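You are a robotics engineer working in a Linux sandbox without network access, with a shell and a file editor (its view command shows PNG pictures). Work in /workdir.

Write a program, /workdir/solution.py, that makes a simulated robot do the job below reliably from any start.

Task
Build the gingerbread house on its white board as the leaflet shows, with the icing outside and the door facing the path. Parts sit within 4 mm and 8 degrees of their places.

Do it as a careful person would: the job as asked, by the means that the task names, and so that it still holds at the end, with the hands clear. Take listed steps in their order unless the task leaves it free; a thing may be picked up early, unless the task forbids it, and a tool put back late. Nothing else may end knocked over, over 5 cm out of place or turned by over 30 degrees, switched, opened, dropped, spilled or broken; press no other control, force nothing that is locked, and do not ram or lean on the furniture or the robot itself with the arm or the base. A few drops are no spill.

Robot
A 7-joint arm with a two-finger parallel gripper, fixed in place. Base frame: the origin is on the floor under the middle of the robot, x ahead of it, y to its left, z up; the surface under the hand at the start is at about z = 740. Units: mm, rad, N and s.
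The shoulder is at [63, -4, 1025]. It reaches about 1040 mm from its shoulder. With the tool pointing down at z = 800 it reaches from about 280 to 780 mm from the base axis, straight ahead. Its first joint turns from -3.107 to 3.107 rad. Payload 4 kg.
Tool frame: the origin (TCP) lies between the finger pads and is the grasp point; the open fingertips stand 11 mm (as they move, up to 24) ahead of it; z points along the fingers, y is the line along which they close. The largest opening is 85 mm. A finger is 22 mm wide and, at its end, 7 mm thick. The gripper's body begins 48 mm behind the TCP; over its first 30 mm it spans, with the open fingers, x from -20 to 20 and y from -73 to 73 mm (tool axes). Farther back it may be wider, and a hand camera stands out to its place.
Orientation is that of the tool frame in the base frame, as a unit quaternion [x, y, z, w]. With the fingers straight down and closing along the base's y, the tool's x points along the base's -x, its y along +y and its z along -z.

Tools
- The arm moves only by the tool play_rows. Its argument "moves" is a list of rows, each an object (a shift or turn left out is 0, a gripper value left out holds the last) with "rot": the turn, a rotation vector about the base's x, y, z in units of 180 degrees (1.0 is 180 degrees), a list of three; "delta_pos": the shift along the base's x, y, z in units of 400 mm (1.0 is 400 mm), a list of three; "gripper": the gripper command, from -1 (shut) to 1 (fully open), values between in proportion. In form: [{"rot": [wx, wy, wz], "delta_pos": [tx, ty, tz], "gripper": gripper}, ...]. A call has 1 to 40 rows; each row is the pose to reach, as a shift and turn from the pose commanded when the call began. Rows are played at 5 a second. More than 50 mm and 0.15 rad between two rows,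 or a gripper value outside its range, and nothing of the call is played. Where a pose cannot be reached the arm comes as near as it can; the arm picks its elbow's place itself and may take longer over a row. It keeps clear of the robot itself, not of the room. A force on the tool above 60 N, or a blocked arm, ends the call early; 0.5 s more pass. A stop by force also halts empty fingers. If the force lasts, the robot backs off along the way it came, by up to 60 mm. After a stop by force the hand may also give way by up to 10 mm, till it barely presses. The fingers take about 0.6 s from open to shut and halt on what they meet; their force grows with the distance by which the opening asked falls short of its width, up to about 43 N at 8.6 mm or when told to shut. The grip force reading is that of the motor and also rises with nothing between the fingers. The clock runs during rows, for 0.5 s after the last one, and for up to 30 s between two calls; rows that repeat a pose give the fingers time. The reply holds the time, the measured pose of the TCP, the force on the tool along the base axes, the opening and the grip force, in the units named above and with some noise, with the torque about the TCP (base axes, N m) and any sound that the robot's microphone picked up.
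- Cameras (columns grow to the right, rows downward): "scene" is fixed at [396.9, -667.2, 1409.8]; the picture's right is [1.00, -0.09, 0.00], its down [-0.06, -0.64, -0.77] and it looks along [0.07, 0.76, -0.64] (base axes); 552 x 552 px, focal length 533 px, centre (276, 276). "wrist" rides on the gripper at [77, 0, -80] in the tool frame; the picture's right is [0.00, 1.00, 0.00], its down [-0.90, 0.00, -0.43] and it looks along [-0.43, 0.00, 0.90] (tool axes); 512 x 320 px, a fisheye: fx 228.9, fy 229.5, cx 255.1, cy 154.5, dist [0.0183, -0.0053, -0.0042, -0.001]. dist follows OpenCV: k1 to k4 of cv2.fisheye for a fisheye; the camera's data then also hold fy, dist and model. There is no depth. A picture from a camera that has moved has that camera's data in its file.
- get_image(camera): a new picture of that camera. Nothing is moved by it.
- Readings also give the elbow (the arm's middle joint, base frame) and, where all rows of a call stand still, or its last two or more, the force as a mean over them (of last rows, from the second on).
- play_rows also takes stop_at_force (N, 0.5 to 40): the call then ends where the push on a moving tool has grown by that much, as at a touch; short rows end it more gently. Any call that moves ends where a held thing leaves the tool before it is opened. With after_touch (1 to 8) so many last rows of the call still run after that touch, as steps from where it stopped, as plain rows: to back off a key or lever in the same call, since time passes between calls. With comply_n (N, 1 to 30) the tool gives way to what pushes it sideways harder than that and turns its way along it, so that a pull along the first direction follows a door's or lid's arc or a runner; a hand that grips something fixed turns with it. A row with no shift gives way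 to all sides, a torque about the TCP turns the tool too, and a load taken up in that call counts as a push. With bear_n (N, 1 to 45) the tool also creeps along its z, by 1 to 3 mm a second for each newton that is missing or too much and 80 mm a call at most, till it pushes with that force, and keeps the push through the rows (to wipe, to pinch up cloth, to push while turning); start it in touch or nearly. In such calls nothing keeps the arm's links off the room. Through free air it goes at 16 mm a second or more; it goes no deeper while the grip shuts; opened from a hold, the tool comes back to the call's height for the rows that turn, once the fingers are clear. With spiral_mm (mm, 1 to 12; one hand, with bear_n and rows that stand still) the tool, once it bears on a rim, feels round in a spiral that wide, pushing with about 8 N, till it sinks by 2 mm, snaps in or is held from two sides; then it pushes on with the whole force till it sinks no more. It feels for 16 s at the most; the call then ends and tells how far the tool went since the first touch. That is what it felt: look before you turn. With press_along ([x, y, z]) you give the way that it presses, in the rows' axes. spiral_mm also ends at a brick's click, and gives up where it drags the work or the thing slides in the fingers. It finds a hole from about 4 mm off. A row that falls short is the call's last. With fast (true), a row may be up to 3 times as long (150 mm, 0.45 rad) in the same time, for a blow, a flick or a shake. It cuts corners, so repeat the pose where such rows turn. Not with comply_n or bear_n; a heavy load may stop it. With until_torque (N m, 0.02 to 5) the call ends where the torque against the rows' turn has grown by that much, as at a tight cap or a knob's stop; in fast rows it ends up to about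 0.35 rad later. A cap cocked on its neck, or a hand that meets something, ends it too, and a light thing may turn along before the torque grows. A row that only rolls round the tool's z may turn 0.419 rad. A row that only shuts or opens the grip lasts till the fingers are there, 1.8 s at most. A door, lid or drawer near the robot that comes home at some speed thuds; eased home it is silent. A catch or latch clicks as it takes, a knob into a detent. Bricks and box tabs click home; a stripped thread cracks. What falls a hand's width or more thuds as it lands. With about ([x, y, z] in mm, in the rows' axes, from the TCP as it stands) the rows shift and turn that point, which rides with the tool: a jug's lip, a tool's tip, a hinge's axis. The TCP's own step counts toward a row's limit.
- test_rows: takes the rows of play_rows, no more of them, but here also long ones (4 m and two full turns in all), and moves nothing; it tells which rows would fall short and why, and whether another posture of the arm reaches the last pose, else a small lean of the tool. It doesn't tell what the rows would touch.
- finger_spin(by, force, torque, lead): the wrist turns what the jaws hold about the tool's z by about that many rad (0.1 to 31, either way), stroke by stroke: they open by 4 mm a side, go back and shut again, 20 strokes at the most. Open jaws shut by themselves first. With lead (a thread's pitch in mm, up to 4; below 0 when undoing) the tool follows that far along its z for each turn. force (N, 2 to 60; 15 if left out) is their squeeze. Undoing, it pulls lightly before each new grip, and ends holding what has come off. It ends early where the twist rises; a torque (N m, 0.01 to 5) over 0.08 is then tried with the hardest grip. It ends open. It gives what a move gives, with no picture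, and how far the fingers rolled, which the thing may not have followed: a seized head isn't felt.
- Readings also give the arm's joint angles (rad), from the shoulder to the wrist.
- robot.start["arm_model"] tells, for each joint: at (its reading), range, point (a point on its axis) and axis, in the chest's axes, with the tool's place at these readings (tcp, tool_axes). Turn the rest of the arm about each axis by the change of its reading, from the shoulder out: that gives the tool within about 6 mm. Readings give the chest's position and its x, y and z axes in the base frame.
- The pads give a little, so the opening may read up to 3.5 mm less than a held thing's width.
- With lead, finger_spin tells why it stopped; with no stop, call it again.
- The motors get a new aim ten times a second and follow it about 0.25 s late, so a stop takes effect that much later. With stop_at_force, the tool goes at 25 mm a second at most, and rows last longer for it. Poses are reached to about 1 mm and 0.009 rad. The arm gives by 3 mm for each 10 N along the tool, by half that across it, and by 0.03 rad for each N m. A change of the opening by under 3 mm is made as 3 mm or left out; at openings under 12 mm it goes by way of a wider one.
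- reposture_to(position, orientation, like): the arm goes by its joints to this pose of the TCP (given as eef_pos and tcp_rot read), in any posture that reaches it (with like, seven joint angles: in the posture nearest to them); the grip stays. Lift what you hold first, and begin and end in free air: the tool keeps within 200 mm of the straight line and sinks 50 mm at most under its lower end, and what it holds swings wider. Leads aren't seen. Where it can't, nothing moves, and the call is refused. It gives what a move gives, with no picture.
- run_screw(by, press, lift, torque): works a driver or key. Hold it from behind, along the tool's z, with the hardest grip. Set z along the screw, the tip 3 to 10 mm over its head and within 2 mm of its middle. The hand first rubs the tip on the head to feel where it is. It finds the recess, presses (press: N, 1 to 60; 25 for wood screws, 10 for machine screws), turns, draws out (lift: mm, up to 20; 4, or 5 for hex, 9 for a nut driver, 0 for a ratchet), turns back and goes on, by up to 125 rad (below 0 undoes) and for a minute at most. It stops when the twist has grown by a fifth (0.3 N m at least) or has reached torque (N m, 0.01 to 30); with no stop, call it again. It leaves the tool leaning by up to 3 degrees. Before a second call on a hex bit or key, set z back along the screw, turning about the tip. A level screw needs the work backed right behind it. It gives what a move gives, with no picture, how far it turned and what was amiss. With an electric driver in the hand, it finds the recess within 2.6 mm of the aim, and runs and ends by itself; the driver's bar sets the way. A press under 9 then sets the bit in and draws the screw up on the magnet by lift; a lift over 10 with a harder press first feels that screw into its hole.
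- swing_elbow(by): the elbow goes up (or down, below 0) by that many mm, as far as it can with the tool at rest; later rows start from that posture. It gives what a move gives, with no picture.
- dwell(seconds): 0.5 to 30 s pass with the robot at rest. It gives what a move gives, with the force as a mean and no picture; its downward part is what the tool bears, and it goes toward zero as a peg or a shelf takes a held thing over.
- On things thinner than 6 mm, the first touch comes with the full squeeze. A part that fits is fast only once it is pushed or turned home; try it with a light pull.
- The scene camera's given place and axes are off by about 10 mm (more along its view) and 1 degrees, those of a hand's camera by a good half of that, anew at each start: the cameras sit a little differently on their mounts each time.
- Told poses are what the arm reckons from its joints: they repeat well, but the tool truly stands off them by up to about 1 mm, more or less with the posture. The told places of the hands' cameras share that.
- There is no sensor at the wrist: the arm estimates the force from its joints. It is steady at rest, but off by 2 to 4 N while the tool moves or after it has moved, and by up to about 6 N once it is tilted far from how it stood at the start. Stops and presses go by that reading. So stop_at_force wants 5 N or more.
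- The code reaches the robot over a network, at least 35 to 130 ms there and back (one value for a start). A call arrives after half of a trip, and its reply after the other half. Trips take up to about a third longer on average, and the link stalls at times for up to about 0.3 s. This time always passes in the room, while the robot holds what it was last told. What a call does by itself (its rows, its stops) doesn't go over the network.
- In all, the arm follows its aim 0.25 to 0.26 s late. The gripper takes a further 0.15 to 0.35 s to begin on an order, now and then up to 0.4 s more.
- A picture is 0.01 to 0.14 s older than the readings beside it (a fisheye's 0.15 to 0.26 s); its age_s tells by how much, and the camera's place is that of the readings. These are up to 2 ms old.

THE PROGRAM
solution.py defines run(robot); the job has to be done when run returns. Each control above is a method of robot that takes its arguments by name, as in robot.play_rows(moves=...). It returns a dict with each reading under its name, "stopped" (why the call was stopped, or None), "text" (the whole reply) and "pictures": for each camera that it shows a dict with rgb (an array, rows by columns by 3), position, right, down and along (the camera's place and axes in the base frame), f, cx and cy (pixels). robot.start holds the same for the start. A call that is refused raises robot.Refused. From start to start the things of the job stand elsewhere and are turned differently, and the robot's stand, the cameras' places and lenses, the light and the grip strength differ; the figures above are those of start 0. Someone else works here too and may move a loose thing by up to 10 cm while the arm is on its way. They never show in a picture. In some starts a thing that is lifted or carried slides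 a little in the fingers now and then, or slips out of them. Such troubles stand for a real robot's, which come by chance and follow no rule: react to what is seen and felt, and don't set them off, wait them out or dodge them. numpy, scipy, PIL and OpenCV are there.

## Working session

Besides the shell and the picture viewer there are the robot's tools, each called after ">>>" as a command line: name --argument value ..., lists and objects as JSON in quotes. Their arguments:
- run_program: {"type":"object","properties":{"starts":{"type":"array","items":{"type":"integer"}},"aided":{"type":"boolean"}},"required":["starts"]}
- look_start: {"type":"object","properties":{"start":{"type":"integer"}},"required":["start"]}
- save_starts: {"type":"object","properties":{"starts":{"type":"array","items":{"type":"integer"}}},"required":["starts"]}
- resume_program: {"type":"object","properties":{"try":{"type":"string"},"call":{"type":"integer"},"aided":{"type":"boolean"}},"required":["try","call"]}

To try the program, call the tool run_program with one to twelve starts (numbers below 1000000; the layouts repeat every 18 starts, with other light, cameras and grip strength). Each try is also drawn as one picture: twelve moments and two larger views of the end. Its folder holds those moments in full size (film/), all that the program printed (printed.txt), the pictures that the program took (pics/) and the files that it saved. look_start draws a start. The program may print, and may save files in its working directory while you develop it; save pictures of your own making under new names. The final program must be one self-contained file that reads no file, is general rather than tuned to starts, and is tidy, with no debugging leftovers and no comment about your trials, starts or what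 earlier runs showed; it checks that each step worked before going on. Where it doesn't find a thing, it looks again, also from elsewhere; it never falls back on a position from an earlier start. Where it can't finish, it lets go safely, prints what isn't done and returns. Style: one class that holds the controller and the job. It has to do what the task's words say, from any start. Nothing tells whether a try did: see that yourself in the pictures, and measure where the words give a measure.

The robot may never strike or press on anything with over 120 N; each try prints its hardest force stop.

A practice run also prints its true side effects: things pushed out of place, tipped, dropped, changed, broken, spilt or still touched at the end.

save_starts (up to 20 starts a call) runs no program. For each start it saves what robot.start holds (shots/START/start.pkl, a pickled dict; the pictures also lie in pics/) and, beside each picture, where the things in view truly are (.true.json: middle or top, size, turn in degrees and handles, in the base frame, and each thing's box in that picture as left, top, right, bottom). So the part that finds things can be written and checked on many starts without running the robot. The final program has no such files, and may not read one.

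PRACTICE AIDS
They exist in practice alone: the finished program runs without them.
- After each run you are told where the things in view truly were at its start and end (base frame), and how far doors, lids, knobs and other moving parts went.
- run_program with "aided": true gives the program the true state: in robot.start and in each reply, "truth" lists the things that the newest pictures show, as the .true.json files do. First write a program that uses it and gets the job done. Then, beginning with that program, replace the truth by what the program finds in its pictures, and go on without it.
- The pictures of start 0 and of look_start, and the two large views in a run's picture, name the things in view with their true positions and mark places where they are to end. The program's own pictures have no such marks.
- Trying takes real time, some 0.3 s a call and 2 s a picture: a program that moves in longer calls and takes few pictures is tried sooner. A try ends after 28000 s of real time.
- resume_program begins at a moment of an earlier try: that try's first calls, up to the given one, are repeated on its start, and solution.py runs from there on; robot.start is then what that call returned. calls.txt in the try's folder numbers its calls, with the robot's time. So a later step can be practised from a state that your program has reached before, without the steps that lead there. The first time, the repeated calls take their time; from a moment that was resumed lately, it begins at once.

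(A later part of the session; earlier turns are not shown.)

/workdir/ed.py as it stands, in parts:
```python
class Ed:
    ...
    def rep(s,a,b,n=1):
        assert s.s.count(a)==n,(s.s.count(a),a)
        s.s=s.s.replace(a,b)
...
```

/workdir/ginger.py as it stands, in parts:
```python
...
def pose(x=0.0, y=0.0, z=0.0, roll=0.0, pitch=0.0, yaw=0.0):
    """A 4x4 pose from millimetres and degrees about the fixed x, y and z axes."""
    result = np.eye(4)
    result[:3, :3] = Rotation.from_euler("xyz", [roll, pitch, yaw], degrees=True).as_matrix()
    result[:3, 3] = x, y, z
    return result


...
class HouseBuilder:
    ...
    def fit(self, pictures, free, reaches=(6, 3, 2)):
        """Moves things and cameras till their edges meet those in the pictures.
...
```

```bash
cd /workdir && sed -n 420,820p ginger.py
```

```text
        self.rack = self.add("rack", rack_shape(85), WOOD, height=16, shifted=False)
        self.tray = self.add("tray", rack_shape(90), WOOD, height=16)
        self.leaflet = self.add("leaflet", leaflet_shape(), WHITE, height=0)
        self.add("window gable", gable_shape(False), GINGER, self.rack, pose(0, 120))
        self.add("door gable", gable_shape(True), GINGER, self.rack, pose(0, 60))
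        for y in (-60, 0):
            self.add("wall", wall_shape(), GINGER, self.rack, pose(0, y))
        for x in (-42, 42):
            self.add("tree", tree_shape(), GINGER, self.rack, pose(x, -120))
        self.roofs = [self.add("roof", roof_shape(), GINGER, height=16) for _ in range(2)]
        self.chimney = self.add("chimney", chimney_shape(), GINGER, height=0)
        for x in (-60, 60):
            self.add("stick", stick_shape(), RED, self.tray, pose(x, 125, -10))
        self.parts = [thing for thing in self.things if thing.name in KINDS]

    # The model of the table

    def add(self, name, body, colour, parent=None, seat=None, **traits):
        """A thing's pose is local to its parent. A part has a seat there, and an anchor from which it is fitted."""
        thing = SimpleNamespace(name=name, number=len(self.things), shape=body, colour=colour, parent=parent,
                                local=seat, seat=seat, anchor=seat, **traits, **KINDS.get(name, {}))
        self.things.append(thing)
        return thing

    def where(self, thing, picture=None):
        """A thing's pose in the base frame, now or at the time of a picture; None if it isn't known."""
        if thing is None:
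            return np.eye(4)
        if thing is self.hand and picture is not None:
            return picture.tool @ np.diag([1, 1 - self.pinch.local[1, 3] / 100, 1, 1])
        frame = self.where(thing.parent, picture)
        return None if frame is None or thing.local is None else frame @ thing.local

    def settle(self, part, holder, seat):
        """Notes that a part rests at a seat of a holder, or of the table."""
        if holder is not self.board and part.name in ("roof", "chimney"):
            holder, seat = None, self.where(holder) @ seat
        part.parent, part.local, part.seat, part.anchor = holder, seat, seat, seat

    def misplaced(self, part):
        change = offset(part.seat, part.anchor)
        return change[2] > 3.5 or np.linalg.norm(change[3:5]) > np.radians(3)

    def family(self, thing):
        return [thing] + [kin for other in self.things if other.parent is thing for kin in self.family(other)]

    def held(self):
        return next((part for part in self.parts if part.parent is self.hand), None)

    def hand_at(self, gap, fingers_only=False):
        key = int(round(gap)), fingers_only
        if key not in self.hand_shapes:
            self.hand_shapes[key] = hand_shape(*key)
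        return self.hand_shapes[key]

    def obstacles(self, *left_out):
        return np.vstack([np.zeros((0, 3))] + [
            placed(self.where(thing), thing.shape.cloud) for thing in self.things
            if self.where(thing) is not None and thing.parent is not self.hand and thing not in left_out])

    def bodies(self, tool, gap, load):
        return [(self.hand_at(gap), tool)] + ([(load.shape, tool @ load.local)] if load else [])

    def underside(self, tool, gap, load):
        return min(placed(frame, body.corners)[:, 2].min() for body, frame in self.bodies(tool, gap, load))

    def room(self, tool, points, gap, load=None):
        """The least distance of the hand, and of a part that it holds, from the table and the points."""
        return min(self.underside(tool, gap, load) - TABLE,
                   *(gap_to(body, placed(np.linalg.inv(frame), points)) for body, frame in self.bodies(tool, gap, load)))

    # Seeing

    def look(self, camera="wrist"):
        return self.develop(camera, self.robot.get_image(camera=camera)["pictures"][camera])

    def develop(self, camera, data):
        told = pose(*data["position"])
        told[:3, :3] = Rotation.from_matrix(np.array([data["right"], data["down"], data["along"]]).T).as_matrix()
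        if camera == "wrist":
            tool = told @ np.linalg.inv(CAMERA)
            self.bias += 0.4 * (tool - self.hand.local)[:3, 3]
            self.hand.local = tool
        picture = SimpleNamespace(
            eye=self.eyes[camera], told=told, tool=self.hand.local, gap=self.reply["finger_gap"],
            rgb=np.asarray(data["rgb"], np.float32), centre=np.array([data["cx"], data["cy"]]),
            focal=np.array([data["f"], data.get("fy", data["f"])]),
            dist=np.r_[np.array(data["dist"])[::-1], 1] if "dist" in data else None)
        if picture.eye.white is None:
            pixels = project(picture, np.array(box(np.arange(380, 760, 8), np.arange(-300, 440, 8), [TABLE])))
            colours = sampled(picture.rgb, pixels[in_view(picture, pixels)][None])[0]
            picture.eye.white = np.median(colours[colours[:, 2] >= np.median(colours[:, 2])], axis=0)
        picture.rgb = picture.rgb / picture.eye.white
        picture.maps = likenesses(picture.rgb)
        return picture

    def expect(self, picture, pixels, only=None):
        """What some pixels should show: distance, colour, surface normal and the thing's number."""
        origin, rays = sight(picture, pixels)
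        distance = (TABLE - origin[2]) / np.minimum(rays[:, 2], -1e-3)
        colour, owner = np.full(len(rays), PLAIN), np.full(len(rays), -1)
        normal = np.tile([0.0, 0.0, 1.0], (len(rays), 1))
        bodies = [(thing.number, thing.shape, self.where(thing, picture)) for thing in only or self.things]
        if only is None:
            bodies.append((-1, self.hand_at(picture.gap, picture.eye.name == "wrist"), picture.tool))
        for number, body, frame in bodies:
            if frame is not None:
                inverse = np.linalg.inv(frame)
                hit = cast(body, placed(inverse, origin), rays @ inverse[:3, :3].T)
                nearer = hit[0] < distance
                distance[nearer], colour[nearer], owner[nearer] = hit[0][nearer], hit[1][nearer], number
                normal[nearer] = hit[2][nearer] @ frame[:3, :3].T
        return SimpleNamespace(distance=distance, colour=colour, normal=normal, owner=owner,
                               points=origin + rays * distance[:, None])

    def marks(self, picture, things, reach):
        """Dots on the things' visible edges and icing lines, each with the picture's answer across it."""
        dots, owners, icing = [], [], []
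        for thing in things:
            frame, own = self.where(thing, picture), np.vstack([thing.shape.edges, thing.shape.icing])
            dots.append(np.c_[placed(frame, own[:, :3]), own[:, 3:] @ frame[:3, :3].T])
            owners += [thing.number] * len(own)
            icing += [False] * len(thing.shape.edges) + [True] * len(thing.shape.icing)
        dots, owners, icing = np.vstack(dots), np.array(owners), np.array(icing)
        pixels = project(picture, dots[:, :3])
        dots, owners, icing, pixels = (a[in_view(picture, pixels, 5)] for a in (dots, owners, icing, pixels))
        along = (project(picture, dots[:, :3] + dots[:, 3:] * 0.01) - pixels) / 0.01
        across = unit(along)[:, ::-1] * [1, -1]
        rays = dots[:, :3] - (picture.told @ picture.eye.local)[:3, 3]
        distance = np.linalg.norm(rays, axis=1)
        grain = distance / picture.focal[0]
        seen = self.expect(picture, np.vstack([pixels + across * s for s in (-1.3, -0.02, 0.02, 1.3)]))
        depth, colour, normal = (np.array(np.split(a, 4)) for a in (seen.distance, seen.colour, seen.normal))
        same = colour[:-1] == colour[1:]
        even = same & ((normal[:-1] * normal[1:]).sum(2) > 0.85)
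        border, crease = same[0] & ~same[1] & same[2], even[0] & same[1] & ~even[1] & even[2] & ~icing
        facing = np.abs((normal[1] * unit(rays)).sum(1)) > 0.3
        keep = np.flatnonzero(
            (np.abs(depth[1:3] - distance).min(0) < np.where(icing, 3, 1)) & (colour != HIDDEN).all(0)
            & (np.linalg.norm(along, axis=1) * grain > 0.25) & np.where(icing, facing, border | crease))
        if not len(keep):
            return None
        faint = (colour[1:3] == WHITE).any(0) & np.isin(colour[1:3], (WHITE, PLAIN, BRIGHT)).all(0)
        points, owners, icing, pixels, across, grain, crease, faint = (
            a[keep] for a in (dots[:, :3], owners, icing, pixels, across, grain, crease, faint))
        steps = np.arange(-reach - 3, reach + 3.01, 0.5)
        line = pixels[:, None] + across[:, None] * steps[:, None]
        profile = sum(sampled(picture.rgb, line + across[:, None, ::-1] * [s, -s]) for s in (-0.8, 0, 0.8)) / 3
        slope = gaussian_filter1d(profile, 1.4, axis=1, order=1) * 2
        contrast = unit(TINTS[colour[2, keep]] - TINTS[colour[1, keep]])
        answer = np.where(crease[:, None], np.linalg.norm(slope, axis=2), (slope * contrast[:, None]).sum(2))
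        halves = np.clip(2.4 / grain, 2, 6).astype(int)
        for half in set(halves[icing]):
            lines = icing & (halves == half)
            rise = gaussian_filter1d(profile[lines, :, 2], half / 2, order=1) * 2
            answer[lines] = np.sqrt(np.roll(rise, half, 1).clip(0) * np.roll(-rise, -half, 1).clip(0))
        answer = (answer.clip(0) * in_view(picture, line, 1))[:, 4:-4]
        before, top, after = answer[:, :-2], answer[:, 1:-1], answer[:, 2:]
        peak = (top > before) & (top >= after) & (top > 0.015)
        return SimpleNamespace(
            picture=picture, points=points, owners=owners, pixels=pixels, across=across, icing=icing,
            trust=np.where(crease | faint, 0.3, 1.0), leeway=np.maximum(1, 0.6 / grain),
            spot=steps[5:-5] + 0.25 * (before - after) / np.where(peak, before - 2 * top + after, -1),
            merit=peak * top ** 3 / (top ** 2 + 0.04 ** 2) / (answer.max(1, keepdims=True) + 1e-9))

    def levers(self, marks, item):
        """How far each mark moves across itself, in pixels, for a step in each freedom of a thing or camera."""
        pull = np.stack([((project(marks.picture, marks.points + 0.01 * axis) - marks.pixels) * marks.across).sum(1)
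                         for axis in np.eye(3)], 1) / 0.01
        if item is self.pinch:
            frame = marks.picture.tool
            sign = (marks.owners == self.held().number) * ((frame[:3, 3] - marks.points) @ frame[:3, 1]) / 100
        elif item.name in self.eyes:
            frame, sign = marks.picture.told @ item.local, np.full(len(pull), -1.0 * (marks.picture.eye is item))
        else:
            frame = self.where(item, marks.picture)
            sign = 1.0 * np.isin(marks.owners, [kin.number for kin in self.family(item)])
        turn = np.cross(marks.points - frame[:3, 3], pull)
        return np.c_[pull @ frame[:3, :3], turn @ frame[:3, :3]] * sign[:, None]

    def fit(self, pictures, free, reaches=(6, 3, 2)):
        """Moves things and cameras till their edges meet those in the pictures.

        Each entry of free is a thing or camera with the spreads of its six freedoms, in mm and degrees.
        Returns, for each, the share of its marks that was met; 0 where too few are in view.
        """
        spreads = np.concatenate([np.r_[spread[:3], np.radians(spread[3:])] for _, spread in free]) + 1e-6
        origins = [item.local for item, _ in free]
        numbers = {kin.number for item, _ in free
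                   for kin in (self.things if item.name in self.eyes else self.family(item))}
        things = [thing for thing in self.things if thing.number in numbers and self.where(thing) is not None]
        for reach in reaches:
            found = [marks for marks in (self.marks(picture, things, reach) for picture in pictures) if marks]
            if not found:
                return [0.0] * len(free)
            levers = np.block([[self.levers(marks, item) for item, _ in free] for marks in found]) * spreads
            spot, merit, trust, leeway = (np.concatenate([getattr(marks, key) for marks in found])
                                          for key in ("spot", "merit", "trust", "leeway"))
            drift = np.concatenate([offset(origin, item.local) for origin, (item, _) in zip(origins, free)]) / spreads
            change = np.zeros(len(spreads))
            for width in np.geomspace(reach * 0.7, max(0.45, reach / 6), 10):
                share = merit * np.exp(-0.5 * ((spot - (levers @ change)[:, None]) / width) ** 2)
                share /= share.sum(1, keepdims=True) + 0.15
                weight = share.sum(1) * trust / max(width, 0.6) ** 2
                aim = (share * spot).sum(1) / (share.sum(1) + 1e-9)
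                change = np.linalg.solve(levers.T @ (levers * weight[:, None]) + np.eye(len(spreads)),
                                         levers.T @ (weight * aim) - drift)
            for (item, _), step in zip(free, (change * spreads).reshape(-1, 6)):
                item.local = item.local @ nudge(step)
        met = (merit * (np.abs(spot - (levers @ change)[:, None]) < leeway[:, None])).max(1) > 0.2
        return [met @ (trust * own) / max(trust @ own, 15) for own in levers.reshape(len(met), -1, 6).any(2).T]

    def probe(self, picture, thing, alone):
        """Points that should show the thing's colours, or lie just beside it, with their colours and weights."""
        family = self.family(thing)
        points = np.vstack([placed(self.where(kin, picture), kin.shape.probes[::1 if kin is thing else 3])
                            for kin in family])
        pixels = project(picture, points)
        seen = self.expect(picture, pixels, family if alone else None)
        own = np.isin(seen.owner, [kin.number for kin in family])
        beside = ~own & (seen.colour != thing.colour) & (thing.colour != WHITE)
        keep = (own | beside) & (seen.colour != HIDDEN) & (alone | in_view(picture, pixels))
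        points, colours = np.where(own[:, None], seen.points, points)[keep], np.where(own, seen.colour, PLAIN)[keep]
        weights = np.bincount(colours, minlength=1)[colours] ** -0.5
        return points, colours, weights / (weights.sum() + 1e-9)

    def colour_maps(self, picture, thing):
        maps = picture.maps.copy()
        maps[..., PLAIN] = (1 - maps[..., thing.colour]) * (0.5 + 0.5 * maps[..., [WHITE, WOOD]].max(2))
        return maps

    def likeness(self, picture, thing):
        """How well the picture's colours bear out where the thing is thought to be, from 0 to 1."""
        points, colours, weights = self.probe(picture, thing, False)
        column, row = project(picture, points).round().astype(int).T
        return self.colour_maps(picture, thing)[row, column, colours] @ weights * min((colours != PLAIN).sum() / 40, 1)

    def unexplained(self, picture, thing):
        """Colour maps in which to look for a thing, with what the other things account for toned down."""
        before, thing.local = thing.local, None
        maps = self.colour_maps(picture, thing)
        grid = np.stack(np.meshgrid(np.arange(0, maps.shape[1], 2.0), np.arange(0, maps.shape[0], 2.0)), -1)
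        known = self.expect(picture, grid.reshape(-1, 2)).colour.reshape(grid.shape[:2])
        known = np.where(in_view(picture, grid, 0), known, HIDDEN).repeat(2, 0).repeat(2, 1)
        for colour in (GINGER, RED, INK, WOOD):
            taken = np.isin(known, (GINGER, RED, INK, WOOD) if colour == INK else (colour, INK))
            maps[cv2.dilate(taken.astype(np.uint8), np.ones((3, 3))) > 0, colour] *= 0.3
        maps[known == HIDDEN] = 0.35
        thing.local = before
        return maps

    def candidates(self, picture, maps, thing, rest, centre, span, count):
        """The poses, within a span of a centre, at which the thing best fits the picture's colours."""
        cell = np.clip(thing.shape.radius / 35, 2.5, 4)
        inner = (np.array(span) / cell).astype(int)
        border = int((thing.shape.radius + np.linalg.norm(thing.shape.centre) + 20) / cell)
        xs, ys = (centre[k] + cell * np.arange(-inner[k] - border, inner[k] + border + 1) for k in (0, 1))
        pixels, layers, found, apart = {}, {}, [], max(12, thing.shape.radius / 6)
        yaws = (-130, -50) if thing is self.leaflet else (0, 360)
        for yaw in np.arange(*yaws, min(np.degrees(11 / thing.shape.radius), 15)):
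            thing.local = pose(centre[0], centre[1], yaw=yaw) @ rest
            score = np.zeros(2 * inner + 1, np.float32)
            for point, colour, weight in zip(*self.probe(picture, thing, True)):
                storey = round((point[2] - rest[2, 3]) / (2 * cell))
                if storey not in pixels:
                    plane = np.stack(np.broadcast_arrays(xs[:, None], ys, rest[2, 3] + storey * 2 * cell), -1)
                    pixels[storey] = project(picture, plane).astype(np.float32)
                if (storey, colour) not in layers:
                    layers[storey, colour] = cv2.GaussianBlur(cv2.remap(
                        maps[..., colour], pixels[storey], None, cv2.INTER_LINEAR, borderValue=0.35), (0, 0), 0.6)
                i, j = np.clip(((point[:2] - centre[:2]) / cell).round().astype(int) + border, 0, 2 * border)
                score += np.float32(weight) * layers[storey, colour][i:i + score.shape[0], j:j + score.shape[1]]
            for _ in range(3):
                i, j = np.unravel_index(score.argmax(), score.shape)
                found.append((score[i, j], pose(xs[i + border], ys[j + border], yaw=yaw) @ rest))
                score[max(i - 8, 0):i + 9, max(j - 8, 0):j + 9] = 0
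        best = []
        for _, frame in sorted(found, key=lambda entry: -entry[0]):
            changes = (offset(frame, other) for other in best)
            if len(best) < count and all(np.linalg.norm(c[:3]) > apart or np.linalg.norm(c[3:]) > 0.4 for c in changes):
                best.append(frame)
        return best

    def spread(self, thing):
        """How far a loose thing may be from where it is thought to be."""
        return [8, 8, 4, 3, 3, 5] if thing.name == "roof" else [8, 8, 0.05 if thing.name == "chimney" else 1, 0.1, 0.1, 5]

    def support(self, picture, part, motion):
        """The share of a part's marks that the picture bears out, of those that would show a motion of it."""
        marks = self.marks(picture, [part], 2)
        if marks is None:
            return np.nan
        weight = marks.trust * np.minimum((self.levers(marks, part) @ motion / 3) ** 2, 1)
        met = (marks.merit * np.exp(-0.5 * (marks.spot / marks.leeway[:, None] / 0.8) ** 2)).max(1)
        return met @ weight / (weight.sum() + 0.5) if weight.sum() > 1 else np.nan

    def choose(self, picture, part, others, free, motion):
        """Fits a part from its anchor, or from one of some other poses if the picture clearly speaks for that."""
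        trials, before = [], [item.local for item, _ in free]
        for start in [part.anchor] + others:
            for (item, _), local in zip(free, before):
                item.local = start if item is part else local
            self.fit([picture], free, (7, 4, 2) if part.name == "roof" else (4, 2))
            trials.append((np.nan_to_num(self.support(picture, part, motion)), [item.local for item, _ in free]))
            if trials[0][0] > 0.55:
                break
        best = max(trials, key=lambda trial: trial[0])
        moved = best[0] > max(0.38, trials[0][0] + 0.16)
        for (item, _), local in zip(free, (best if moved else trials[0])[1]):
            item.local = local
        self.say("choose", part, [trial[0] for trial in trials], moved, offset(part.anchor, part.local))
        if moved:
            part.anchor = part.local

    def review(self, picture, part):
        """Finds how a part stands in its seat: it may lean, or not be right down."""
        others = [part.seat @ upset for upset in [np.eye(4)] + part.upsets]
        self.choose(picture, part, others, [(part, part.play)], offset(np.eye(4), part.upsets[0]))

    def present(self, picture, part):
        self.review(picture, part)
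        share, likeness = self.fit([picture], [(part, [0] * 6)], (2,))[0], self.likeness(picture, part)
        self.say("present", part, share, likeness, offset(part.seat, part.local))
        part.local = part.anchor
        return share + likeness > 1

    def track(self, picture, thing, reaches=(8, 4, 2)):
        """Refines the pose of a loose thing and its parts; if the picture doesn't show it there, says so."""
        family = self.family(thing)
        before = [(kin.local, kin.anchor) for kin in family]
        share = self.fit([picture], [(thing, self.spread(thing))], reaches)[0]
        for part in family[1:] if share > 0.3 else []:
            anchor = part.anchor
            if self.support(picture, part, offset(np.eye(4), part.upsets[0])) < 0.35:
                self.review(picture, part)
            part.local = part.anchor
            if part.anchor is not anchor:
                share = self.fit([picture], [(thing, self.spread(thing))], (4, 2))[0]
        likeness = self.likeness(picture, thing)
        self.say("track", thing, share, likeness, offset(before[0][0], thing.local))
        if share > SURE[thing.name] and likeness > 0.4:
            return True
        for kin, poses in zip(family, before):
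            kin.local, kin.anchor = poses
        return False

    def check_hold(self, picture, part):
        """Finds how a part lies in the fingers, in which it may have slid; tells whether it is still there."""
        if self.reply["finger_gap"] < part.width - 3.3:
            self.say("dropped", part)
            part.parent = part.local = None
            return False
        fall = -picture.tool[2, :3] * [1, 0, 1]
        slides = [pose(*unit(fall) * length) @ part.anchor for length in (3, 6, 9, 12, 16, 20, 24, 28)]
        self.pinch.local = pose(y=0.33 * max(self.reply["gripper_force"], 0) ** (2 / 3))
        self.choose(picture, part, slides, [(part, part.slack), (self.pinch, [0, 1, 0, 0, 0, 0])],
                    offset(part.anchor, slides[1]))
        return True

    def check(self, loose):
        """Takes a picture; tells whether a held part is still held, and a loose thing still in its place."""
        self.picture, part = self.look(), self.held()
        return ((part is None or self.check_hold(self.picture, part))
                and (loose is None or self.track(self.picture, loose)))

    def search(self, picture, thing, centre, span, rise=1):
        """Looks for a loose thing in a picture, and puts it at the best place if that is sure."""
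        before, trials, maps = thing.local, [], self.unexplained(picture, thing)
        for frame in self.candidates(picture, maps, thing, pose(z=TABLE + thing.height), centre, span, 6):
            thing.local, spread = frame, self.spread(thing)
            spread[2] = max(spread[2], rise)
            share = self.fit([picture], [(thing, spread)], (7, 4, 2))[0]
            points, colours, weights = self.probe(picture, thing, True)
            column, row = np.clip(project(picture, points).round().astype(int), 0, np.array(maps.shape[1::-1]) - 1).T
            likeness = np.where(in_view(picture, project(picture, points)), maps[row, column, colours], 0.35) @ weights
            trials.append((share, likeness, thing.local))
        share, likeness, frame = max(trials, key=lambda trial: trial[0] + trial[1])
        self.say("search", thing, share, likeness, frame)
        sure = share > SURE[thing.name] and likeness > 0.62
        thing.local = frame if sure else before
        return sure

    def say(self, *words):
        pass

    def viewpoint(self, spot, height, roll=None):
        """Takes the wrist camera to where it sees a spot on the table from some height."""
        options, roll = [], self.reply["joint angles"][6] if roll is None else roll
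        for yaw, tilt in itertools.product(range(0, 360, 15), (0, -15, -30, 15)):
            tool = pose(yaw=yaw) @ pose(pitch=tilt) @ DOWN
            camera = tool @ CAMERA
            tool[:3, 3] = np.r_[spot[:2], TABLE] + camera[:3, 2] * height / camera[2, 2] - camera[:3, 3]
            if np.isfinite(strain(tool)) and (self.leaflet.local is not None or tool[0, 3] < 640):
                options.append((strain(tool) + 15 * abs(arm_joints(tool)[6] - roll) + abs(tilt + 10) / 2, tool))
        points = self.obstacles()
        for _, tool in sorted(options, key=lambda option: option[0]):
            if self.room(tool, points, self.reply["finger_gap"], self.held()) > 30:
                return self.travel(tool)
        return False

    def find(self, thing, rise=1):
```

```bash
cd /workdir && sed -n 820,1300p ginger.py; cat dev.py
```

```text
    def find(self, thing, rise=1):
        """Looks for a loose thing that isn't where it was thought to be: near there first, then all over."""
        stack = [other for other in self.roofs + [self.tray] if other.parent is None and other.local is not None]
        views = [] if thing.local is None else [(thing.local[:2, 3], 330)]
        for spot, height in views + [(np.array(spot), 400) for spot in SURVEY]:
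            if self.viewpoint(spot, height):
                picture = self.look()
                group = [other for other in stack if other is thing or not self.track(picture, other)]
                if thing in self.search_all(picture, group if thing in stack else [thing], spot, rise):
                    return picture
                if thing.local is not None and self.track(picture, thing):
                    return picture
        picture = self.look("scene")
        if not self.search(picture, thing, np.array(SURVEY[0]), (350, 550), 12):
            raise RuntimeError(f"the {thing.name} is nowhere to be seen")
        return picture

    def search_all(self, picture, things, spot, rise):
        """Looks for things that may have been moved together, and returns those that were found."""
        before = [thing.local for thing in things]
        for thing in things:
            thing.local = None
        found = [thing for thing in things if self.search(picture, thing, spot, (280, 280), rise)]
        for thing, local in zip(things, before):
            if thing.local is None:
                thing.local = local
        return found

    def calibrate(self, overview):
        """Finds how the wrist camera really sits, from views of the board with the hand turned about."""
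        eye = self.eyes["wrist"]
        for _ in range(4):
            pictures, middle = [overview], self.board.local[:2, 3]
            self.board.local = pose(*middle, TABLE + self.board.height,
                                    yaw=np.degrees(np.arctan2(self.board.local[1, 0], self.board.local[0, 0])))
            side = np.sign(self.reply["joint angles"][6])
            for height, roll, shift in ((270, 1.8, (-30, 50)), (230, 0, (-60, 0)), (230, -1.8, (-30, -50))):
                if not self.viewpoint(middle + shift, height, roll * side):
                    continue
                pictures.append(self.look())
                others, self.things = self.things, [self.board]
                self.fit(pictures, [(eye, [5, 5, 8, 0.7, 0.7, 0.7]), (self.board, [10, 10, 0, 0, 0, 3])],
                         (20, 12, 6, 3, 2))
                shares = [self.fit([picture], [(eye, [0] * 6)], (2,))[0] for picture in pictures]
                self.things = others
                self.say("calibrate", eye, shares, eye.local, self.board.local)
                if min(shares) < 0.65:
                    break
            else:
                if len(pictures) > 2:
                    return pictures
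            eye.local = np.eye(4)
            overview = self.find(self.board, 12)
        raise RuntimeError("the wrist camera's views of the board don't agree")

    def survey(self):
        """Finds the board and the leaflet, calibrates the wrist camera, and then finds all the rest."""
        self.develop("wrist", self.robot.start["pictures"]["wrist"])
        self.eyes["wrist"].white = None
        overview = self.find(self.board, 12)
        if not self.search(overview, self.leaflet, np.array([820, 100]), (150, 300), 12):
            self.find(self.leaflet, 12)
        pictures = self.calibrate(overview)
        self.fit(pictures, [(self.leaflet, self.spread(self.leaflet))], (8, 4, 2))
        loose = self.roofs + [self.tray, self.chimney, self.rack]
        for spot in SURVEY[1:]:
            if self.viewpoint(spot, 400):
                pictures.append(self.look())
                for thing in loose:
                    if thing.local is None and (thing is self.rack) == (spot is SURVEY[2]):
                        self.search(pictures[-1], thing, np.array(spot), (330, 260))
        for thing in loose:
            if thing.local is None:
                pictures.append(self.find(thing))
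        eye = self.eyes["wrist"]
        leaflet, self.leaflet.local = self.leaflet.local, None
        shares = self.fit(pictures, [(eye, [2, 2, 2, 0.4, 0.4, 0.4])]
                          + [(thing, self.spread(thing)) for thing in loose + [self.board]], (4, 3, 2))
        self.leaflet.local = leaflet
        self.say("survey", shares, eye.local)

    # Moving

    def note(self, reply):
        self.reply = reply
        self.hand.local = pose(*reply["eef_pos"] + self.bias)
        self.hand.local[:3, :3] = Rotation.from_quat(reply["tcp_rot"]).as_matrix()

    def play(self, poses, **guard):
        """Takes the tool through some poses; tells whether it got to the last one without a stop."""
        for first in range(0, len(poses), 40):
            here, batch = self.hand.local, poses[first:first + 40]
            rows = [{"delta_pos": ((goal[:3, 3] - here[:3, 3]) / 400).tolist(),
                     "rot": (Rotation.from_matrix(goal[:3, :3] @ here[:3, :3].T).as_rotvec() / np.pi).tolist(),
                     "gripper": 2 * self.opening / 85 - 1} for goal in batch]
            self.note(self.robot.play_rows(moves=rows, **guard))
            if self.reply["stopped"] or not near(self.hand.local, batch[-1], 8, 3):
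                self.say("short", self.reply["stopped"], self.reply["force"], offset(self.hand.local, batch[-1]))
                return False
        return True

    def move(self, goal, step=20, **guard):
        return self.play(straight(self.hand.local, goal, step) + [goal], **guard)

    def set_opening(self, opening):
        if opening != self.opening:
            self.opening = opening
            self.play([self.hand.local] * 6)

    def route(self, start, goal):
        """A clear way between two tool poses, high enough for things that get moved: across, and then down."""
        points, gap, load = self.obstacles(), self.reply["finger_gap"], self.held()
        ends = [(tool[:3, 3], self.room(tool, points, gap, load)) for tool in (start, goal)]
        floor = self.obstacles(self.leaflet)[:, 2].max(initial=TABLE) + 10
        if np.linalg.norm((goal - start)[:2, 3]) < 60:
            floor = TABLE

        def clear(poses, margin, growth):
            return all(self.room(tool, points, gap, load)
                       > min([margin] + [room - 2 + growth * np.linalg.norm(tool[:3, 3] - end) for end, room in ends])
                       for tool in poses[::4] + poses)

        def lifts(tool):
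            found = []
            for lifted in [tool] + [raised(tool, height) for height in range(30, 241, 30)]:
                if arm_joints(lifted) is None or (found and not clear(straight(found[-1], lifted, 10), 3, 0)):
                    break
                found.append(lifted)
            return [(30 * k + 4 * max(floor - self.underside(lifted, gap, load), 0), found[:k + 1])
                    for k, lifted in enumerate(found)]

        pairs = sorted(itertools.product(lifts(start), lifts(goal)), key=lambda pair: pair[0][0] + pair[1][0])
        for margin, drawn_in in itertools.product((22, 10), (0, 0.4, 0.8)):
            for (_, up), (_, down) in pairs:
                crossing = [arm_joints(up[-1]), arm_joints(down[-1])]
                if drawn_in:
                    crossing.insert(1, np.mean(crossing, 0) + drawn_in * np.array([0, -0.8, 0, 0.8, 0, 0, 0]))
                if crossing[1][3] < 2.4 and clear(swing(crossing, 3), margin, margin / 100):
                    return [[tool for a, b in zip(leg[:-1], leg[1:]) for tool in straight(a, b, 36)]
                            for leg in (up + up[-1:] + swing(crossing), down[::-1])]
        return None

    def travel(self, goal, halt=False):
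        """Goes to a tool pose, or with halt only as far as the last way down; tells whether it got there."""
        for _ in range(3):
            legs = self.route(self.hand.local, goal)
            if legs is None:
                self.say("no route", self.hand.local, goal)
                return False
            way = legs[0] if halt else legs[0] + legs[1]
            if self.play(way + way[-1:] * 2):
                return True
            if self.reply["stopped"]:
                return False
        return False

    def approach(self, loose, aim):
        """Comes down to a pose beside a loose thing in stages, and follows the thing in a picture at each."""
        for stage in range(4):
            arrived = self.travel(aim(), halt=stage == 0)
            if not self.check(loose) or not arrived:
                return False
            if near(self.hand.local, aim(), 4, 4):
                return True
        return False

    # Planning

    def grasps(self, part):
        """Tool poses in the part's axes, each with its openings and a price for being awkward."""
        for (x, z, price), yaw, tilt in itertools.product(part.pivots, part.yaws, range(-60, 61, 10)):
            extra, price = 0, price + abs(tilt) * 0.5 + tilt ** 2 / 100
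            if part.name == "roof":
                z = 9 + 11 * abs(np.sin(np.radians(tilt))) + part.depth * np.cos(np.radians(tilt))
                price += 12 * abs(np.cos(np.radians(yaw))) + 15 * (abs(tilt) > 40)
            if part.name == "chimney" and yaw % 180:
                extra, price = 17, price + 15
            tool = pose(x, 0, z, yaw=yaw) @ pose(pitch=tilt) @ DOWN @ pose(z=part.depth - FINGERTIP)
            yield SimpleNamespace(tool=tool, gap=part.gap + extra, release=part.width + 11 + extra, price=price)

    def options(self, part, source, targets):
        """The grasps with which the arm can both take a part and set it at one of the targets, the easiest first."""
        found = []
        for grasp in self.grasps(part):
            price = grasp.price + max(strain(source @ pose(z=z) @ grasp.tool) for z in (0, part.hover)) / 2
            for number, target in enumerate(targets if np.isfinite(price) else []):
                total = price + max(strain(target @ pose(z=z) @ grasp.tool) for z in (0, part.foot + 25))
                if np.isfinite(total):
                    roll = arm_joints(target @ grasp.tool)[6] - arm_joints(source @ grasp.tool)[6]
                    found.append(SimpleNamespace(**dict(vars(grasp), price=total + 1.5 * abs(roll), target=number)))
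        return sorted(found, key=lambda grasp: grasp.price)

    def plan(self, part, targets):
        """The easiest such grasp that also keeps the hand off everything else, or None."""
        source, points = self.where(part), self.obstacles(part)
        for grasp in self.options(part, source, targets):
            if all(self.room(frame @ pose(z=z) @ grasp.tool, points, gap) > 5
                   for frame, gap in ((targets[grasp.target], grasp.release), (source, grasp.gap)) for z in (0, 20, 40)):
                return grasp
        return None

    def targets(self, part, holder, seat):
        return [self.where(holder) @ seat @ pose(yaw=turn) for turn in part.turns]

    def easiest(self, parts, places):
        """The part and place to go on with, such that the other part of its kind has an easy way too."""
        prices = [[getattr(self.plan(part, self.targets(part, self.board, place)), "price", 500) for place in places]
                  for part in parts]
        order = min(itertools.permutations(range(len(parts))),
                    key=lambda order: sum(prices[i][j] for i, j in enumerate(order)))
        first = min(range(len(parts)), key=lambda i: prices[i][order[i]])
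        return parts[first], places[order[first]]

    def shifts(self, holder, part, place):
        """Poses of a holder, a little way off and clear of the other things, that bring a part within reach."""
        before, others, found = holder.local, self.obstacles(*self.family(holder)), []
        margin = min(8, gap_to(holder.shape, placed(np.linalg.inv(before), others)) - 1)
        for heading, length, turn in itertools.product(range(90, 271, 30), (20, 40), range(-20, 21, 10)):
            holder.local = pose(*pose(yaw=heading)[:2, 0] * length) @ before @ pose(yaw=turn)
            if all(gap_to(holder.shape, placed(np.linalg.inv(frame), others)) > margin
                   for frame in straight(before, holder.local, 15)):
                for grasp in self.options(part, self.where(part), self.targets(part, self.board, place))[:1]:
                    found.append((grasp.price + abs(turn) / 2 + length / 5, holder.local))
        holder.local = before
        return [goal for _, goal in sorted(found, key=lambda entry: entry[0])]

    # Handling

    def reach(self, part, grasp):
        """Brings the open fingers round a part; if it wasn't where it was thought to be, finds it anew."""
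        self.set_opening(grasp.gap)
        loose = part.parent or part
        if self.approach(loose, lambda: self.where(part) @ pose(z=part.hover) @ grasp.tool):
            if part.parent:
                self.review(self.picture, part)
            tool = self.where(part) @ grasp.tool
            above = self.where(part) @ pose(z=part.hover) @ grasp.tool
            if self.move(above) and self.move(tool, 5, stop_at_force=8) and self.check(loose):
                if near(tool, self.where(part) @ grasp.tool, 3, 4):
                    return True
            self.move(above, 8)
        self.find(loose)
        return False

    def grip(self, part, grasp):
        """Closes the fingers on a part and sets it straight in its seat; tells whether it is in them."""
        if not self.reach(part, grasp):
            return False
        if part.name == "roof":
            self.set_opening(23)
            frame, self.opening = self.where(part), part.grip
            self.play([frame @ pose(z=1.2 * k) @ grasp.tool for k in range(2, 8)])
            part.local = part.local @ pose(z=offset(frame, self.hand.local @ np.linalg.inv(grasp.tool))[2] - 2)
        self.set_opening(part.grip)
        if part.parent and self.misplaced(part):
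            self.move(self.where(part.parent) @ part.seat @ grasp.tool, 1.5, stop_at_force=15)
            part.local = part.seat
        pads = pose(z=FINGERTIP - part.depth)
        error = offset(grasp.tool @ pads, np.linalg.inv(self.where(part)) @ self.hand.local @ pads)
        self.say("gripped", part, self.reply["finger_gap"], self.reply["gripper_force"], error)
        error *= [1, 0, 1, 1, 1, 1] if part.name in ("roof", "stick") else [1, 0, 1, 0, 1, 0]
        part.parent = self.hand
        part.local = part.anchor = pads @ np.linalg.inv(grasp.tool @ pads @ nudge(error))
        return self.reply["finger_gap"] > part.width - 3.3 or self.check(None)

    def take(self, part, grasp, origin):
        """Lifts a part clear of its origin; one that slides too far in the fingers is set down again."""
        if not self.grip(part, grasp):
            return False
        if part.name == "roof" and self.check(None):
            part.anchor = part.local
        source = self.where(origin[0]) @ origin[1]
        self.move(pose(*source[:3, 2] * LIFT) @ self.hand.local, 8)
        if part.parent is not self.hand or not self.check(None):
            return False
        if part.name == "roof":
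            part.anchor = part.local
        if offset(source, self.where(part))[2] > LIFT - part.spare:
            return True
        if self.sink(part, *origin) or self.put(part, grasp, *origin):
            self.release(part, grasp, *origin)
        return False

    def over(self, part, holder, seat, height, aside=0):
        """The tool pose that has the held part some height short of a seat."""
        return self.where(holder) @ pose(y=-aside) @ seat @ pose(z=height) @ np.linalg.inv(part.local)

    def sink(self, part, holder, seat):
        """Lowers a held part into a seat, and stirs it if it catches on the rim; tells whether it is home."""
        def short():
            return offset(self.where(holder) @ seat, self.where(part))[2]

        for radius in (1, 1.8, None):
            self.move(self.over(part, holder, seat, -1), 1.5, stop_at_force=9)
            if short() > 2.5:
                self.check(holder)
            if part.parent is not self.hand:
                return False
            self.say("sunk", part, offset(self.where(holder) @ seat, self.where(part)), self.reply["force"])
            if short() < 2.5 or short() > part.foot + 2 or radius is None:
                return short() < 2.5
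            circle = arc(0, 0, radius, 0, 720, 17, squash=0.7)
            self.play([self.over(part, holder, seat @ pose(x, y), short() - 1 - 0.1 * k)
                       for k, (x, y) in enumerate(circle)], stop_at_force=16)

    def put(self, part, grasp, holder, seat, aside=0):
        """Brings a held part home into a seat; tells whether it is there."""
        for _ in range(4):
            if not self.approach(holder, lambda: self.over(part, holder, seat, part.foot + 25, aside)):
                if part.parent is not self.hand or holder is None:
                    return False
                self.find(holder)
                continue
            if holder is self.board and any(self.misplaced(other) for other in self.family(holder)[1:]
                                            if part.name in ("wall", "door gable", "roof")):
                return False
            self.move(self.over(part, holder, seat, part.foot + 25), 1.5)
            if self.move(self.over(part, holder, seat, part.foot + 4), 4, stop_at_force=8) and self.check(holder):
                self.say("entry", part, offset(self.where(holder) @ seat, self.where(part)))
                self.move(self.over(part, holder, seat, part.foot + 3), 1.5)
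                if self.sink(part, holder, seat):
                    return True
            if part.parent is not self.hand:
                return False
            self.move(self.over(part, holder, seat, part.foot + 25), 8)
        return False

    def release(self, part, grasp, holder, seat):
        """Lets go of a part in its seat, backs off and looks whether it has stayed there."""
        self.settle(part, holder, seat)
        self.set_opening(grasp.release)
        self.move(pose(*self.where(part)[:3, 2] * part.hover) @ self.hand.local, 10)
        if not (self.check(part.parent or part) and (part.parent is None or self.present(self.picture, part))):
            self.recover(part, [(holder, seat)])

    def recover(self, part, seats):
        """Looks for a part that has left the fingers: in these seats, and then on the table."""
        self.set_opening(max(self.opening, part.gap))
        for holder, seat in seats:
            if holder is not self.board and part.name in ("roof", "chimney"):
                self.settle(part, holder, seat)
                self.find(part)
                return
            self.settle(part, holder, seat)
            if not (self.viewpoint(self.where(part)[:2, 3], 280) and self.check(holder)):
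                self.picture = self.find(holder)
            if self.present(self.picture, part):
                return
        part.parent = part.local = None
        raise RuntimeError(f"the {part.name} has fallen")

    def shift(self, holder, part, place):
        """Slides a holder a little, by a part that stands in it, to bring a part or its place within reach."""
        handles = [other for other in self.parts
                   if holder and other.parent is holder and other.name in ("wall", "door gable", "window gable")]
        for goal in self.shifts(holder, part, place) if handles and not holder.shifted else []:
            plans = [(self.plan(handle, [goal @ handle.seat]), handle) for handle in handles]
            plans = sorted((entry for entry in plans if entry[0]), key=lambda entry: entry[0].price)
            for grasp, handle in plans[:1]:
                self.say("shift", holder, holder.local, goal, handle, grasp.price)
                if self.grip(handle, grasp):
                    way = straight(self.hand.local, goal @ np.linalg.inv(holder.local) @ self.hand.local, 2.5, 1)
                    self.play(way + way[-1:], stop_at_force=25)
                    holder.local, holder.shifted = self.where(handle) @ np.linalg.inv(handle.seat), True
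                    self.release(handle, grasp, holder, handle.seat)
                return True
        return False

    def carry(self, part, grasp, holder, seat, aside=0):
        """One try at taking a part to a seat; if that fails, the part is left where it came from."""
        self.say("carry", part, grasp.price, grasp.tool)
        origin = (part.parent, part.seat) if part.parent else (None, part.local)
        if part.name == "roof":
            origin = self.tray, np.linalg.inv(self.tray.local) @ part.local
        seats, self.origins[part.number] = [origin], origin
        if self.take(part, grasp, origin):
            seats.insert(0, (holder, seat @ pose(yaw=part.turns[grasp.target])))
            for (holder, seat), side_step in zip(seats, (aside, 0)):
                if part.parent is self.hand and self.put(part, grasp, holder, seat, side_step):
                    self.release(part, grasp, holder, seat)
        if part.parent is self.hand:
            raise RuntimeError(f"the {part.name} goes neither into its place nor back")
        if part.local is None:
            self.recover(part, seats)

    def relay(self, part):
        """Moves a part to where its twin came from, to be gripped anew there."""
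        for twin in self.family(self.board):
            if twin.name == part.name:
                holder, seat = self.origins[twin.number]
                grasp = self.plan(part, self.targets(part, holder, seat))
                if grasp and not near(self.where(part), self.where(holder) @ seat, 20, 181):
                    self.carry(part, grasp, holder, seat)
                    return True
        return False

    # The job

    def install(self, part, place, aside):
        """One try at taking a part to its place, or at bringing the two within the arm's reach."""
        grasp = self.plan(part, self.targets(part, self.board, place))
        if grasp:
            self.carry(part, grasp, self.board, place, aside)
        elif not (self.shift(part.parent, part, place) or self.relay(part) or self.shift(self.board, part, place)):
            raise RuntimeError(f"the arm can't take the {part.name} to its place")

    def straighten(self):
        """Sets right the parts on the board that lean or aren't right down."""
        for _ in range(3):
            for part in self.family(self.board)[1:]:
                grasp = self.misplaced(part) and self.plan(part, [self.board.local @ part.seat])
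                if grasp:
                    self.say("straighten", part, offset(part.seat, part.anchor), grasp.price)
                    if self.grip(part, grasp):
                        self.release(part, grasp, self.board, part.seat)
                    elif part.local is None:
                        self.recover(part, [(self.board, part.seat)])

    def carry_out(self, name, places, aside):
        """Does one step of the leaflet."""
        for _ in range(6 * len(places)):
            self.straighten()
            kind = [part for part in self.parts if part.name == name]
            taken = [part.seat[:3, 3] for part in kind if part.parent is self.board]
            free = [place for place in places if not any(np.allclose(place[:3, 3], spot) for spot in taken)]
            if not free:
                return
            self.install(*self.easiest([part for part in kind if part.parent is not self.board], free), aside)
        raise RuntimeError(f"the {name} doesn't get to its place")

    def inspect(self):
        """Looks the house over from above, sets right what isn't, and ends with the hand clear of it."""
        for _ in range(3):
            if not (self.viewpoint(placed(self.board.local, np.array([0, -30, 0])), 300) and self.check(self.board)):
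                self.find(self.board)
            if not any(self.misplaced(part) for part in self.parts):
                return
            self.straighten()
        self.move(raised(self.hand.local, 80))

    def let_go(self):
        """Sets a held part down on whatever is under it, and takes the hand up."""
        part = self.held()
        if part:
            self.move(pose(z=TABLE - self.underside(self.hand.local, part.gap, part)) @ self.hand.local, 5,
                      stop_at_force=6)
            self.set_opening(part.gap + 17)
            part.parent = part.local = None
        self.move(raised(self.hand.local, max(1000 - self.hand.local[2, 3], 30)), 15, stop_at_force=15)

    def build(self):
        try:
            if self.rack.local is None:
                self.survey()
            for step in STEPS:
                self.carry_out(*step)
            self.inspect()
        except (RuntimeError, self.robot.Refused) as reason:
            print(f"Stopped: {reason}.")
            self.let_go()
        left = [part.name for part in self.parts if part.parent is not self.board or self.misplaced(part)]
        print("Not done: " + ", ".join(left) + "." if left else "The house is built.")


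def run(robot):
    HouseBuilder(robot).build()
import ginger,pickle,traceback,sys,time,copy,os,json,glob
import numpy as np
from ginger import *
from truth import NAMES,tpose
np.set_printoptions(suppress=True,precision=2,linewidth=200)
def p6(T): return np.r_[T[:3,3],Rotation.from_matrix(T[:3,:3]).as_euler('xyz',degrees=True)]
class Counted:
    def __init__(s,robot): s._r=robot; s.n=0; s.start=robot.start; s.Refused=robot.Refused
    def __getattr__(s,k):
        f=getattr(s._r,k)
        def g(**kw):
            s.n+=1; o=f(**kw)
            for line in o.get('text','').split('\n'):
                if any(w in line.lower() for w in('sound','heard','thud','click','crack','left','slip')) : print('   TEXT',s.n,line[:200])
            return o
        return g
class Dev(HouseBuilder):
    def __init__(s,robot):
        s.log=[];s.truth=None;s.t0=time.time();s.last={}
        super().__init__(Counted(robot))
    def state(s):
        return [(None if t.parent is None else getattr(t.parent,'number',-1),t.local) for t in s.things],{k:(e.local,e.white) for k,e in s.eyes.items()},s.bias.copy(),s.pinch.local,s.opening,[(t.seat,t.anchor) for t in s.things],{k:(getattr(h,'number',None),l) for k,(h,l) in s.origins.items()}
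    def look(s,camera='wrist'):
        o=s.robot.get_image(camera=camera); d=o['pictures'][camera]
        f=sys._getframe(1); h=s.held()
        while f.f_code.co_name=='check': f=f.f_back
        pic=s.develop(camera,d)
        d=dict(d); d['rgb']=np.asarray(d['rgb'],np.uint8)
        s.log.append(dict(tag=f.f_code.co_name,call=s.robot.n,camera=camera,data=d,truth=o.get('truth'),reply={k:v for k,v in s.reply.items() if k not in('pictures','truth')},state=s.state()))
        print(f"#{len(s.log)-1} c{s.robot.n} t={s.reply['clock']:.0f} {f.f_code.co_name} {camera} real={time.time()-s.t0:.0f} q={np.array(s.reply['joint angles']).round(1)}")
        for t in o.get('truth') or []:
            n=NAMES.get(t['name'])
            if n is None: continue
            c=[x for x in s.things if x.name==n and s.where(x) is not None]
            if not c or n=='leaflet': continue
            x=min(c,key=lambda x:np.linalg.norm(placed(s.where(x),x.shape.centre)-t['centre']))
            e=placed(s.where(x),x.shape.centre)-t['centre']
            if x is h or np.linalg.norm(e)>4 and np.linalg.norm(e-s.last.get(x.number,0))>2: print('     TRUTH',n,t['centre'],t['yaw'],t['tilt'],'mine-true',e.round(1))
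            s.last[x.number]=e
        return pic
    def say(s,*w):
        o=[]
        for x in w:
            if isinstance(x,SimpleNamespace): o.append(x.name)
            elif isinstance(x,np.ndarray) and x.shape==(4,4): o.append(str(p6(x)))
            elif isinstance(x,np.ndarray) and x.shape==(6,): o.append(str(np.r_[x[:3],np.degrees(x[3:])]))
            elif isinstance(x,float): o.append(f'{x:.2f}')
            elif isinstance(x,list): o.append(str(np.array(x)))
            else: o.append(str(x).replace('\n',' | '))
        print('  ',*o)
def run(robot):
    out=sys.stdout; sys.stdout=open('dev.txt','w',buffering=1)
    b=Dev(robot)
    if robot.start['clock']>1:
        r,i=json.load(open('/workdir/resume.json'))
        e=pickle.load(open(f'/workdir/runs/{r}/log.pkl','rb'))[i]
        th,eyes,b.bias,b.pinch.local,b.opening,more,orig=e['state']; b.origins={k:(None if h is None else b.things[h],l) for k,(h,l) in orig.items()}; b.robot.n=e['call']
        for t,(p,l),(t.seat,t.anchor) in zip(b.things,th,more): t.parent=None if p is None else b.hand if p==-1 else b.things[p]; t.local=l
        for k,(l,w) in eyes.items(): b.eyes[k].local=l; b.eyes[k].white=w
    try: b.build()
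    except Exception: traceback.print_exc(file=sys.stdout); b.look()
    b.look('scene')
    pickle.dump(b.log,open('log.pkl','wb'))
    sys.stdout.flush(); sys.stdout=out
    print(*[l for l in open('dev.txt').read().split('\n') if l[:1] not in '# '][-3:])
```

```bash
cd /workdir && cat ed.py && cat dbg.py && python - <<'E'
from ed import Ed
with Ed() as e:
    e.rep('self.fit([picture], free, (7, 4, 2) if part.name == "roof" else (4, 2))','self.fit([picture], free, (7, 4, 2) if part.name == "roof" else (5, 3, 2))')
    e.rep('max(0.38, trials[0][0] + 0.16)','max(0.42, trials[0][0] + 0.2)')
    e.rep('upsets=[pose(roll=6), pose(roll=-6)])','upsets=[pose(roll=6.8), pose(roll=-6.8)])')
E
cat solution.py; cat t22.py
```

```text
class Ed:
    def __init__(s,f='ginger.py'): s.f=f; s.s=open(f).read()
    def rep(s,a,b,n=1):
        assert s.s.count(a)==n,(s.s.count(a),a)
        s.s=s.s.replace(a,b)
    def between(s,a,b,new):
        i=s.s.index(a); j=s.s.index(b,i) if b else len(s.s)
        s.s=s.s[:i]+new+s.s[j:]
    def __enter__(s): return s
    def __exit__(s,t,*a):
        if t is None: open(s.f,'w').write(s.s)
import pickle,glob,sys
from ginger import *
import ginger
from truth import *
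np.set_printoptions(suppress=True,precision=2,linewidth=200)
def p6(T): return np.r_[T[:3,3],Rotation.from_matrix(T[:3,:3]).as_euler('xyz',degrees=True)]
def o6(x): return np.r_[x[:3],np.degrees(x[3:])]
def draw(m,pic,things=None,s=3,crop=None,reach=2):
    im=np.clip(pic.rgb[...,::-1]*200,0,255).astype(np.uint8); im=cv2.resize(im,None,fx=s,fy=s,interpolation=cv2.INTER_CUBIC)
    if things is None: things=[t for t in m.things if m.where(t) is not None]
    k=m.marks(pic,things,reach) if things else None
    if k is not None:
        met=(k.merit*(np.abs(k.spot)<1)).max(1)>0.2
        for p,tr,ok in zip(k.pixels,k.trust,met):
            cv2.circle(im,tuple((((p+.5)*s-.5)*16).astype(int)),int(16*1.2),(255,0,0) if not ok else (0,255,255) if tr<1 else (0,200,0),-1,cv2.LINE_AA,4)
    if crop: im=im[int(crop[1]*s):int(crop[3]*s),int(crop[0]*s):int(crop[2]*s)]
    return im
def sheet(ims,nc,name='v/a.png'):
    H=max(i.shape[0] for i in ims);W=max(i.shape[1] for i in ims)
    ims=[np.pad(i,((0,H-i.shape[0]),(0,W-i.shape[1]),(0,0))) for i in ims]
    while len(ims)%nc: ims.append(ims[0]*0)
    cv2.imwrite(name,np.vstack([np.hstack(ims[i:i+nc]) for i in range(0,len(ims),nc)]))
class R: pass
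class Q(HouseBuilder):
    def say(s,*w):
        o=[]
        for x in w:
            if isinstance(x,SimpleNamespace): o.append(x.name)
            elif isinstance(x,np.ndarray) and x.shape==(4,4): o.append(str(p6(x)))
            elif isinstance(x,np.ndarray) and x.shape==(6,): o.append(str(o6(x)))
            elif isinstance(x,float): o.append(f'{x:.2f}')
            elif isinstance(x,list): o.append(str(np.array(x)))
            else: o.append(str(x))
        print('  ',*o)
def blank(s=0):
    r=R(); r.start=pickle.load(open(f'/workdir/shots/{s}/start.pkl','rb')); return Q(r)
def world(s,truth=True):
    m=blank(s); T=layout(s)
    if truth:
        for t in m.things:
            if t.parent is None and t.name in T: t.local=T[t.name].pop(0)
    m.p0={k:m.develop(k,v) for k,v in m.robot.start['pictures'].items()}
    return m
def load(run,start=None):
    return pickle.load(open(glob.glob(f"/workdir/runs/{run:03d}_start{start if start is not None else chr(42)}/log.pkl")[0],"rb"))
def restore(m,e,state=True):
    m.note(e['reply'])
    th,eyes,mount=e['state'][:3]
    if state:
        for t,(p,l) in zip(m.things,th):
            t.parent=None if p is None else m.hand if p==-1 else m.things[p]; t.local=l
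        for k,(l,w) in eyes.items(): m.eyes[k].local=l; m.eyes[k].white=w
    if state and len(e['state'])>5:
        m.bias=mount.copy()
        for t,(t.seat,t.anchor) in zip(m.things,e['state'][5]): pass
    elif state:
        for t in m.things: t.seat=t.anchor=t.local
    if state and len(e['state'])>3: m.pinch.local,m.opening=e['state'][3:5]
    return m.develop(e['camera'],e['data'])
def show(run,start,idx,nc=2,s=2,over=True,crop=None):
    L=load(run,start); m=blank(0); ims=[]
    for i in idx:
        p=restore(m,L[i]); ims.append(draw(m,p,None if over else [],s=s,crop=crop)); cv2.putText(ims[-1],str(i),(5,25),0,.8,(0,255,255),2)
    sheet(ims,nc)
if __name__=='__main__':
    a=sys.argv; idx=[int(x) for x in a[3].split(',')]
    show(int(a[1]),int(a[2]),idx,nc=2 if len(idx)<=4 else 3,s=2 if len(idx)<=4 else 1.25,over=len(a)<5)
import sys
sys.path.insert(0,'/workdir')
from dev import run
# replay logged pictures through the new track/check_hold
from dbg import *
import time
m=blank(0)
for s,idx in ((2,(17,18,19,20)),(7,(18,19,20)),(11,(57,58)),(13,(8,9)),(10,(49,))):
    L=load(17,s)
    for i in idx:
        p=restore(m,L[i]); print(s,i,L[i]['tag']); t0=time.time()
        if m.held(): m.check_hold(p,m.held())
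        if L[i]['tag']=='put': m.track(p,m.board)
        if s==10: m.track(p,m.chimney)
        print('      %.1fs'%(time.time()-t0))
```

```bash
cd /workdir && python t22.py 2>&1 | tail -50
```

```text
2 17 put
   choose wall [0.78] False [ 0.43 -0.15 -0.16  0.2   0.78  0.1 ]
   track board 0.93 0.69 [-0.13 -0.18  0.38  0.07  0.07  0.1 ]
      0.2s
2 18 put
   choose wall [0.78] False [-0.22 -0.08 -0.08  0.14 -0.19  0.04]
   choose window gable [0.1  0.1  0.94 0.05] True [-0.08  0.33  0.24  6.83 -0.07  0.5 ]
   track board 0.98 0.71 [-0.11  1.11  0.37 -0.12 -0.08 -0.42]
      0.4s
2 19 put
   choose wall [0.79] False [-0.22 -0.08 -0.07  0.12 -0.22  0.07]
   choose window gable [0.1  0.1  0.94 0.06] True [-0.38 -0.18  0.09  7.2  -0.27  0.04]
   track board 0.99 0.73 [-0.35  0.13  0.2  -0.01 -0.16 -0.11]
      0.4s
2 20 put
   choose wall [0.67] False [ 0.12 -0.07 -0.04  0.16  0.35  0.13]
   choose window gable [0.15 0.15 0.85 0.05] True [-0.52 -0.62  0.1   7.07 -0.17  0.08]
   track board 0.99 0.73 [ 0.07 -0.27  0.08 -0.04 -0.16 -0.04]
      0.4s
7 18 put
   choose wall [0.29 0.38 0.17 0.21 0.25 0.22 0.24 0.17 0.2 ] False [ 0.63 -0.3   0.02  0.34 -0.08 -0.15]
   choose window gable [0.05 0.05 0.92 0.04] True [-0.08 -0.    0.04  7.2  -0.02  0.02]
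   track board 0.95 0.69 [ 0.01  0.06 -0.05  0.07  0.03 -0.09]
      0.6s
7 19 install
      0.0s
7 20 reach
      0.0s
11 57 take
   choose tree [0.69] False [ 1.13  1.17  0.11 -0.29  0.2  -0.29]
      0.0s
11 58 take
   choose tree [0.21 0.66 0.68 0.64 0.43 0.06 0.06 0.02 0.  ] True [-0.05  0.16 -6.05 -0.   -0.19 -0.03]
      0.2s
13 8 take
   choose window gable [0.6] False [-0.19 -0.05  0.04 -0.02  0.16 -0.08]
      0.0s
13 9 take
   choose window gable [0.07 0.18 0.21 0.16 0.19 0.09 0.43 0.28 0.48] True [ -1.25  -0.12 -28.13   0.17  -0.49   0.08]
      0.3s
10 49 reach
   track chimney 0.80 0.96 [-0.21 -0.01  0.    0.   -0.   -0.37]
      0.0s
```

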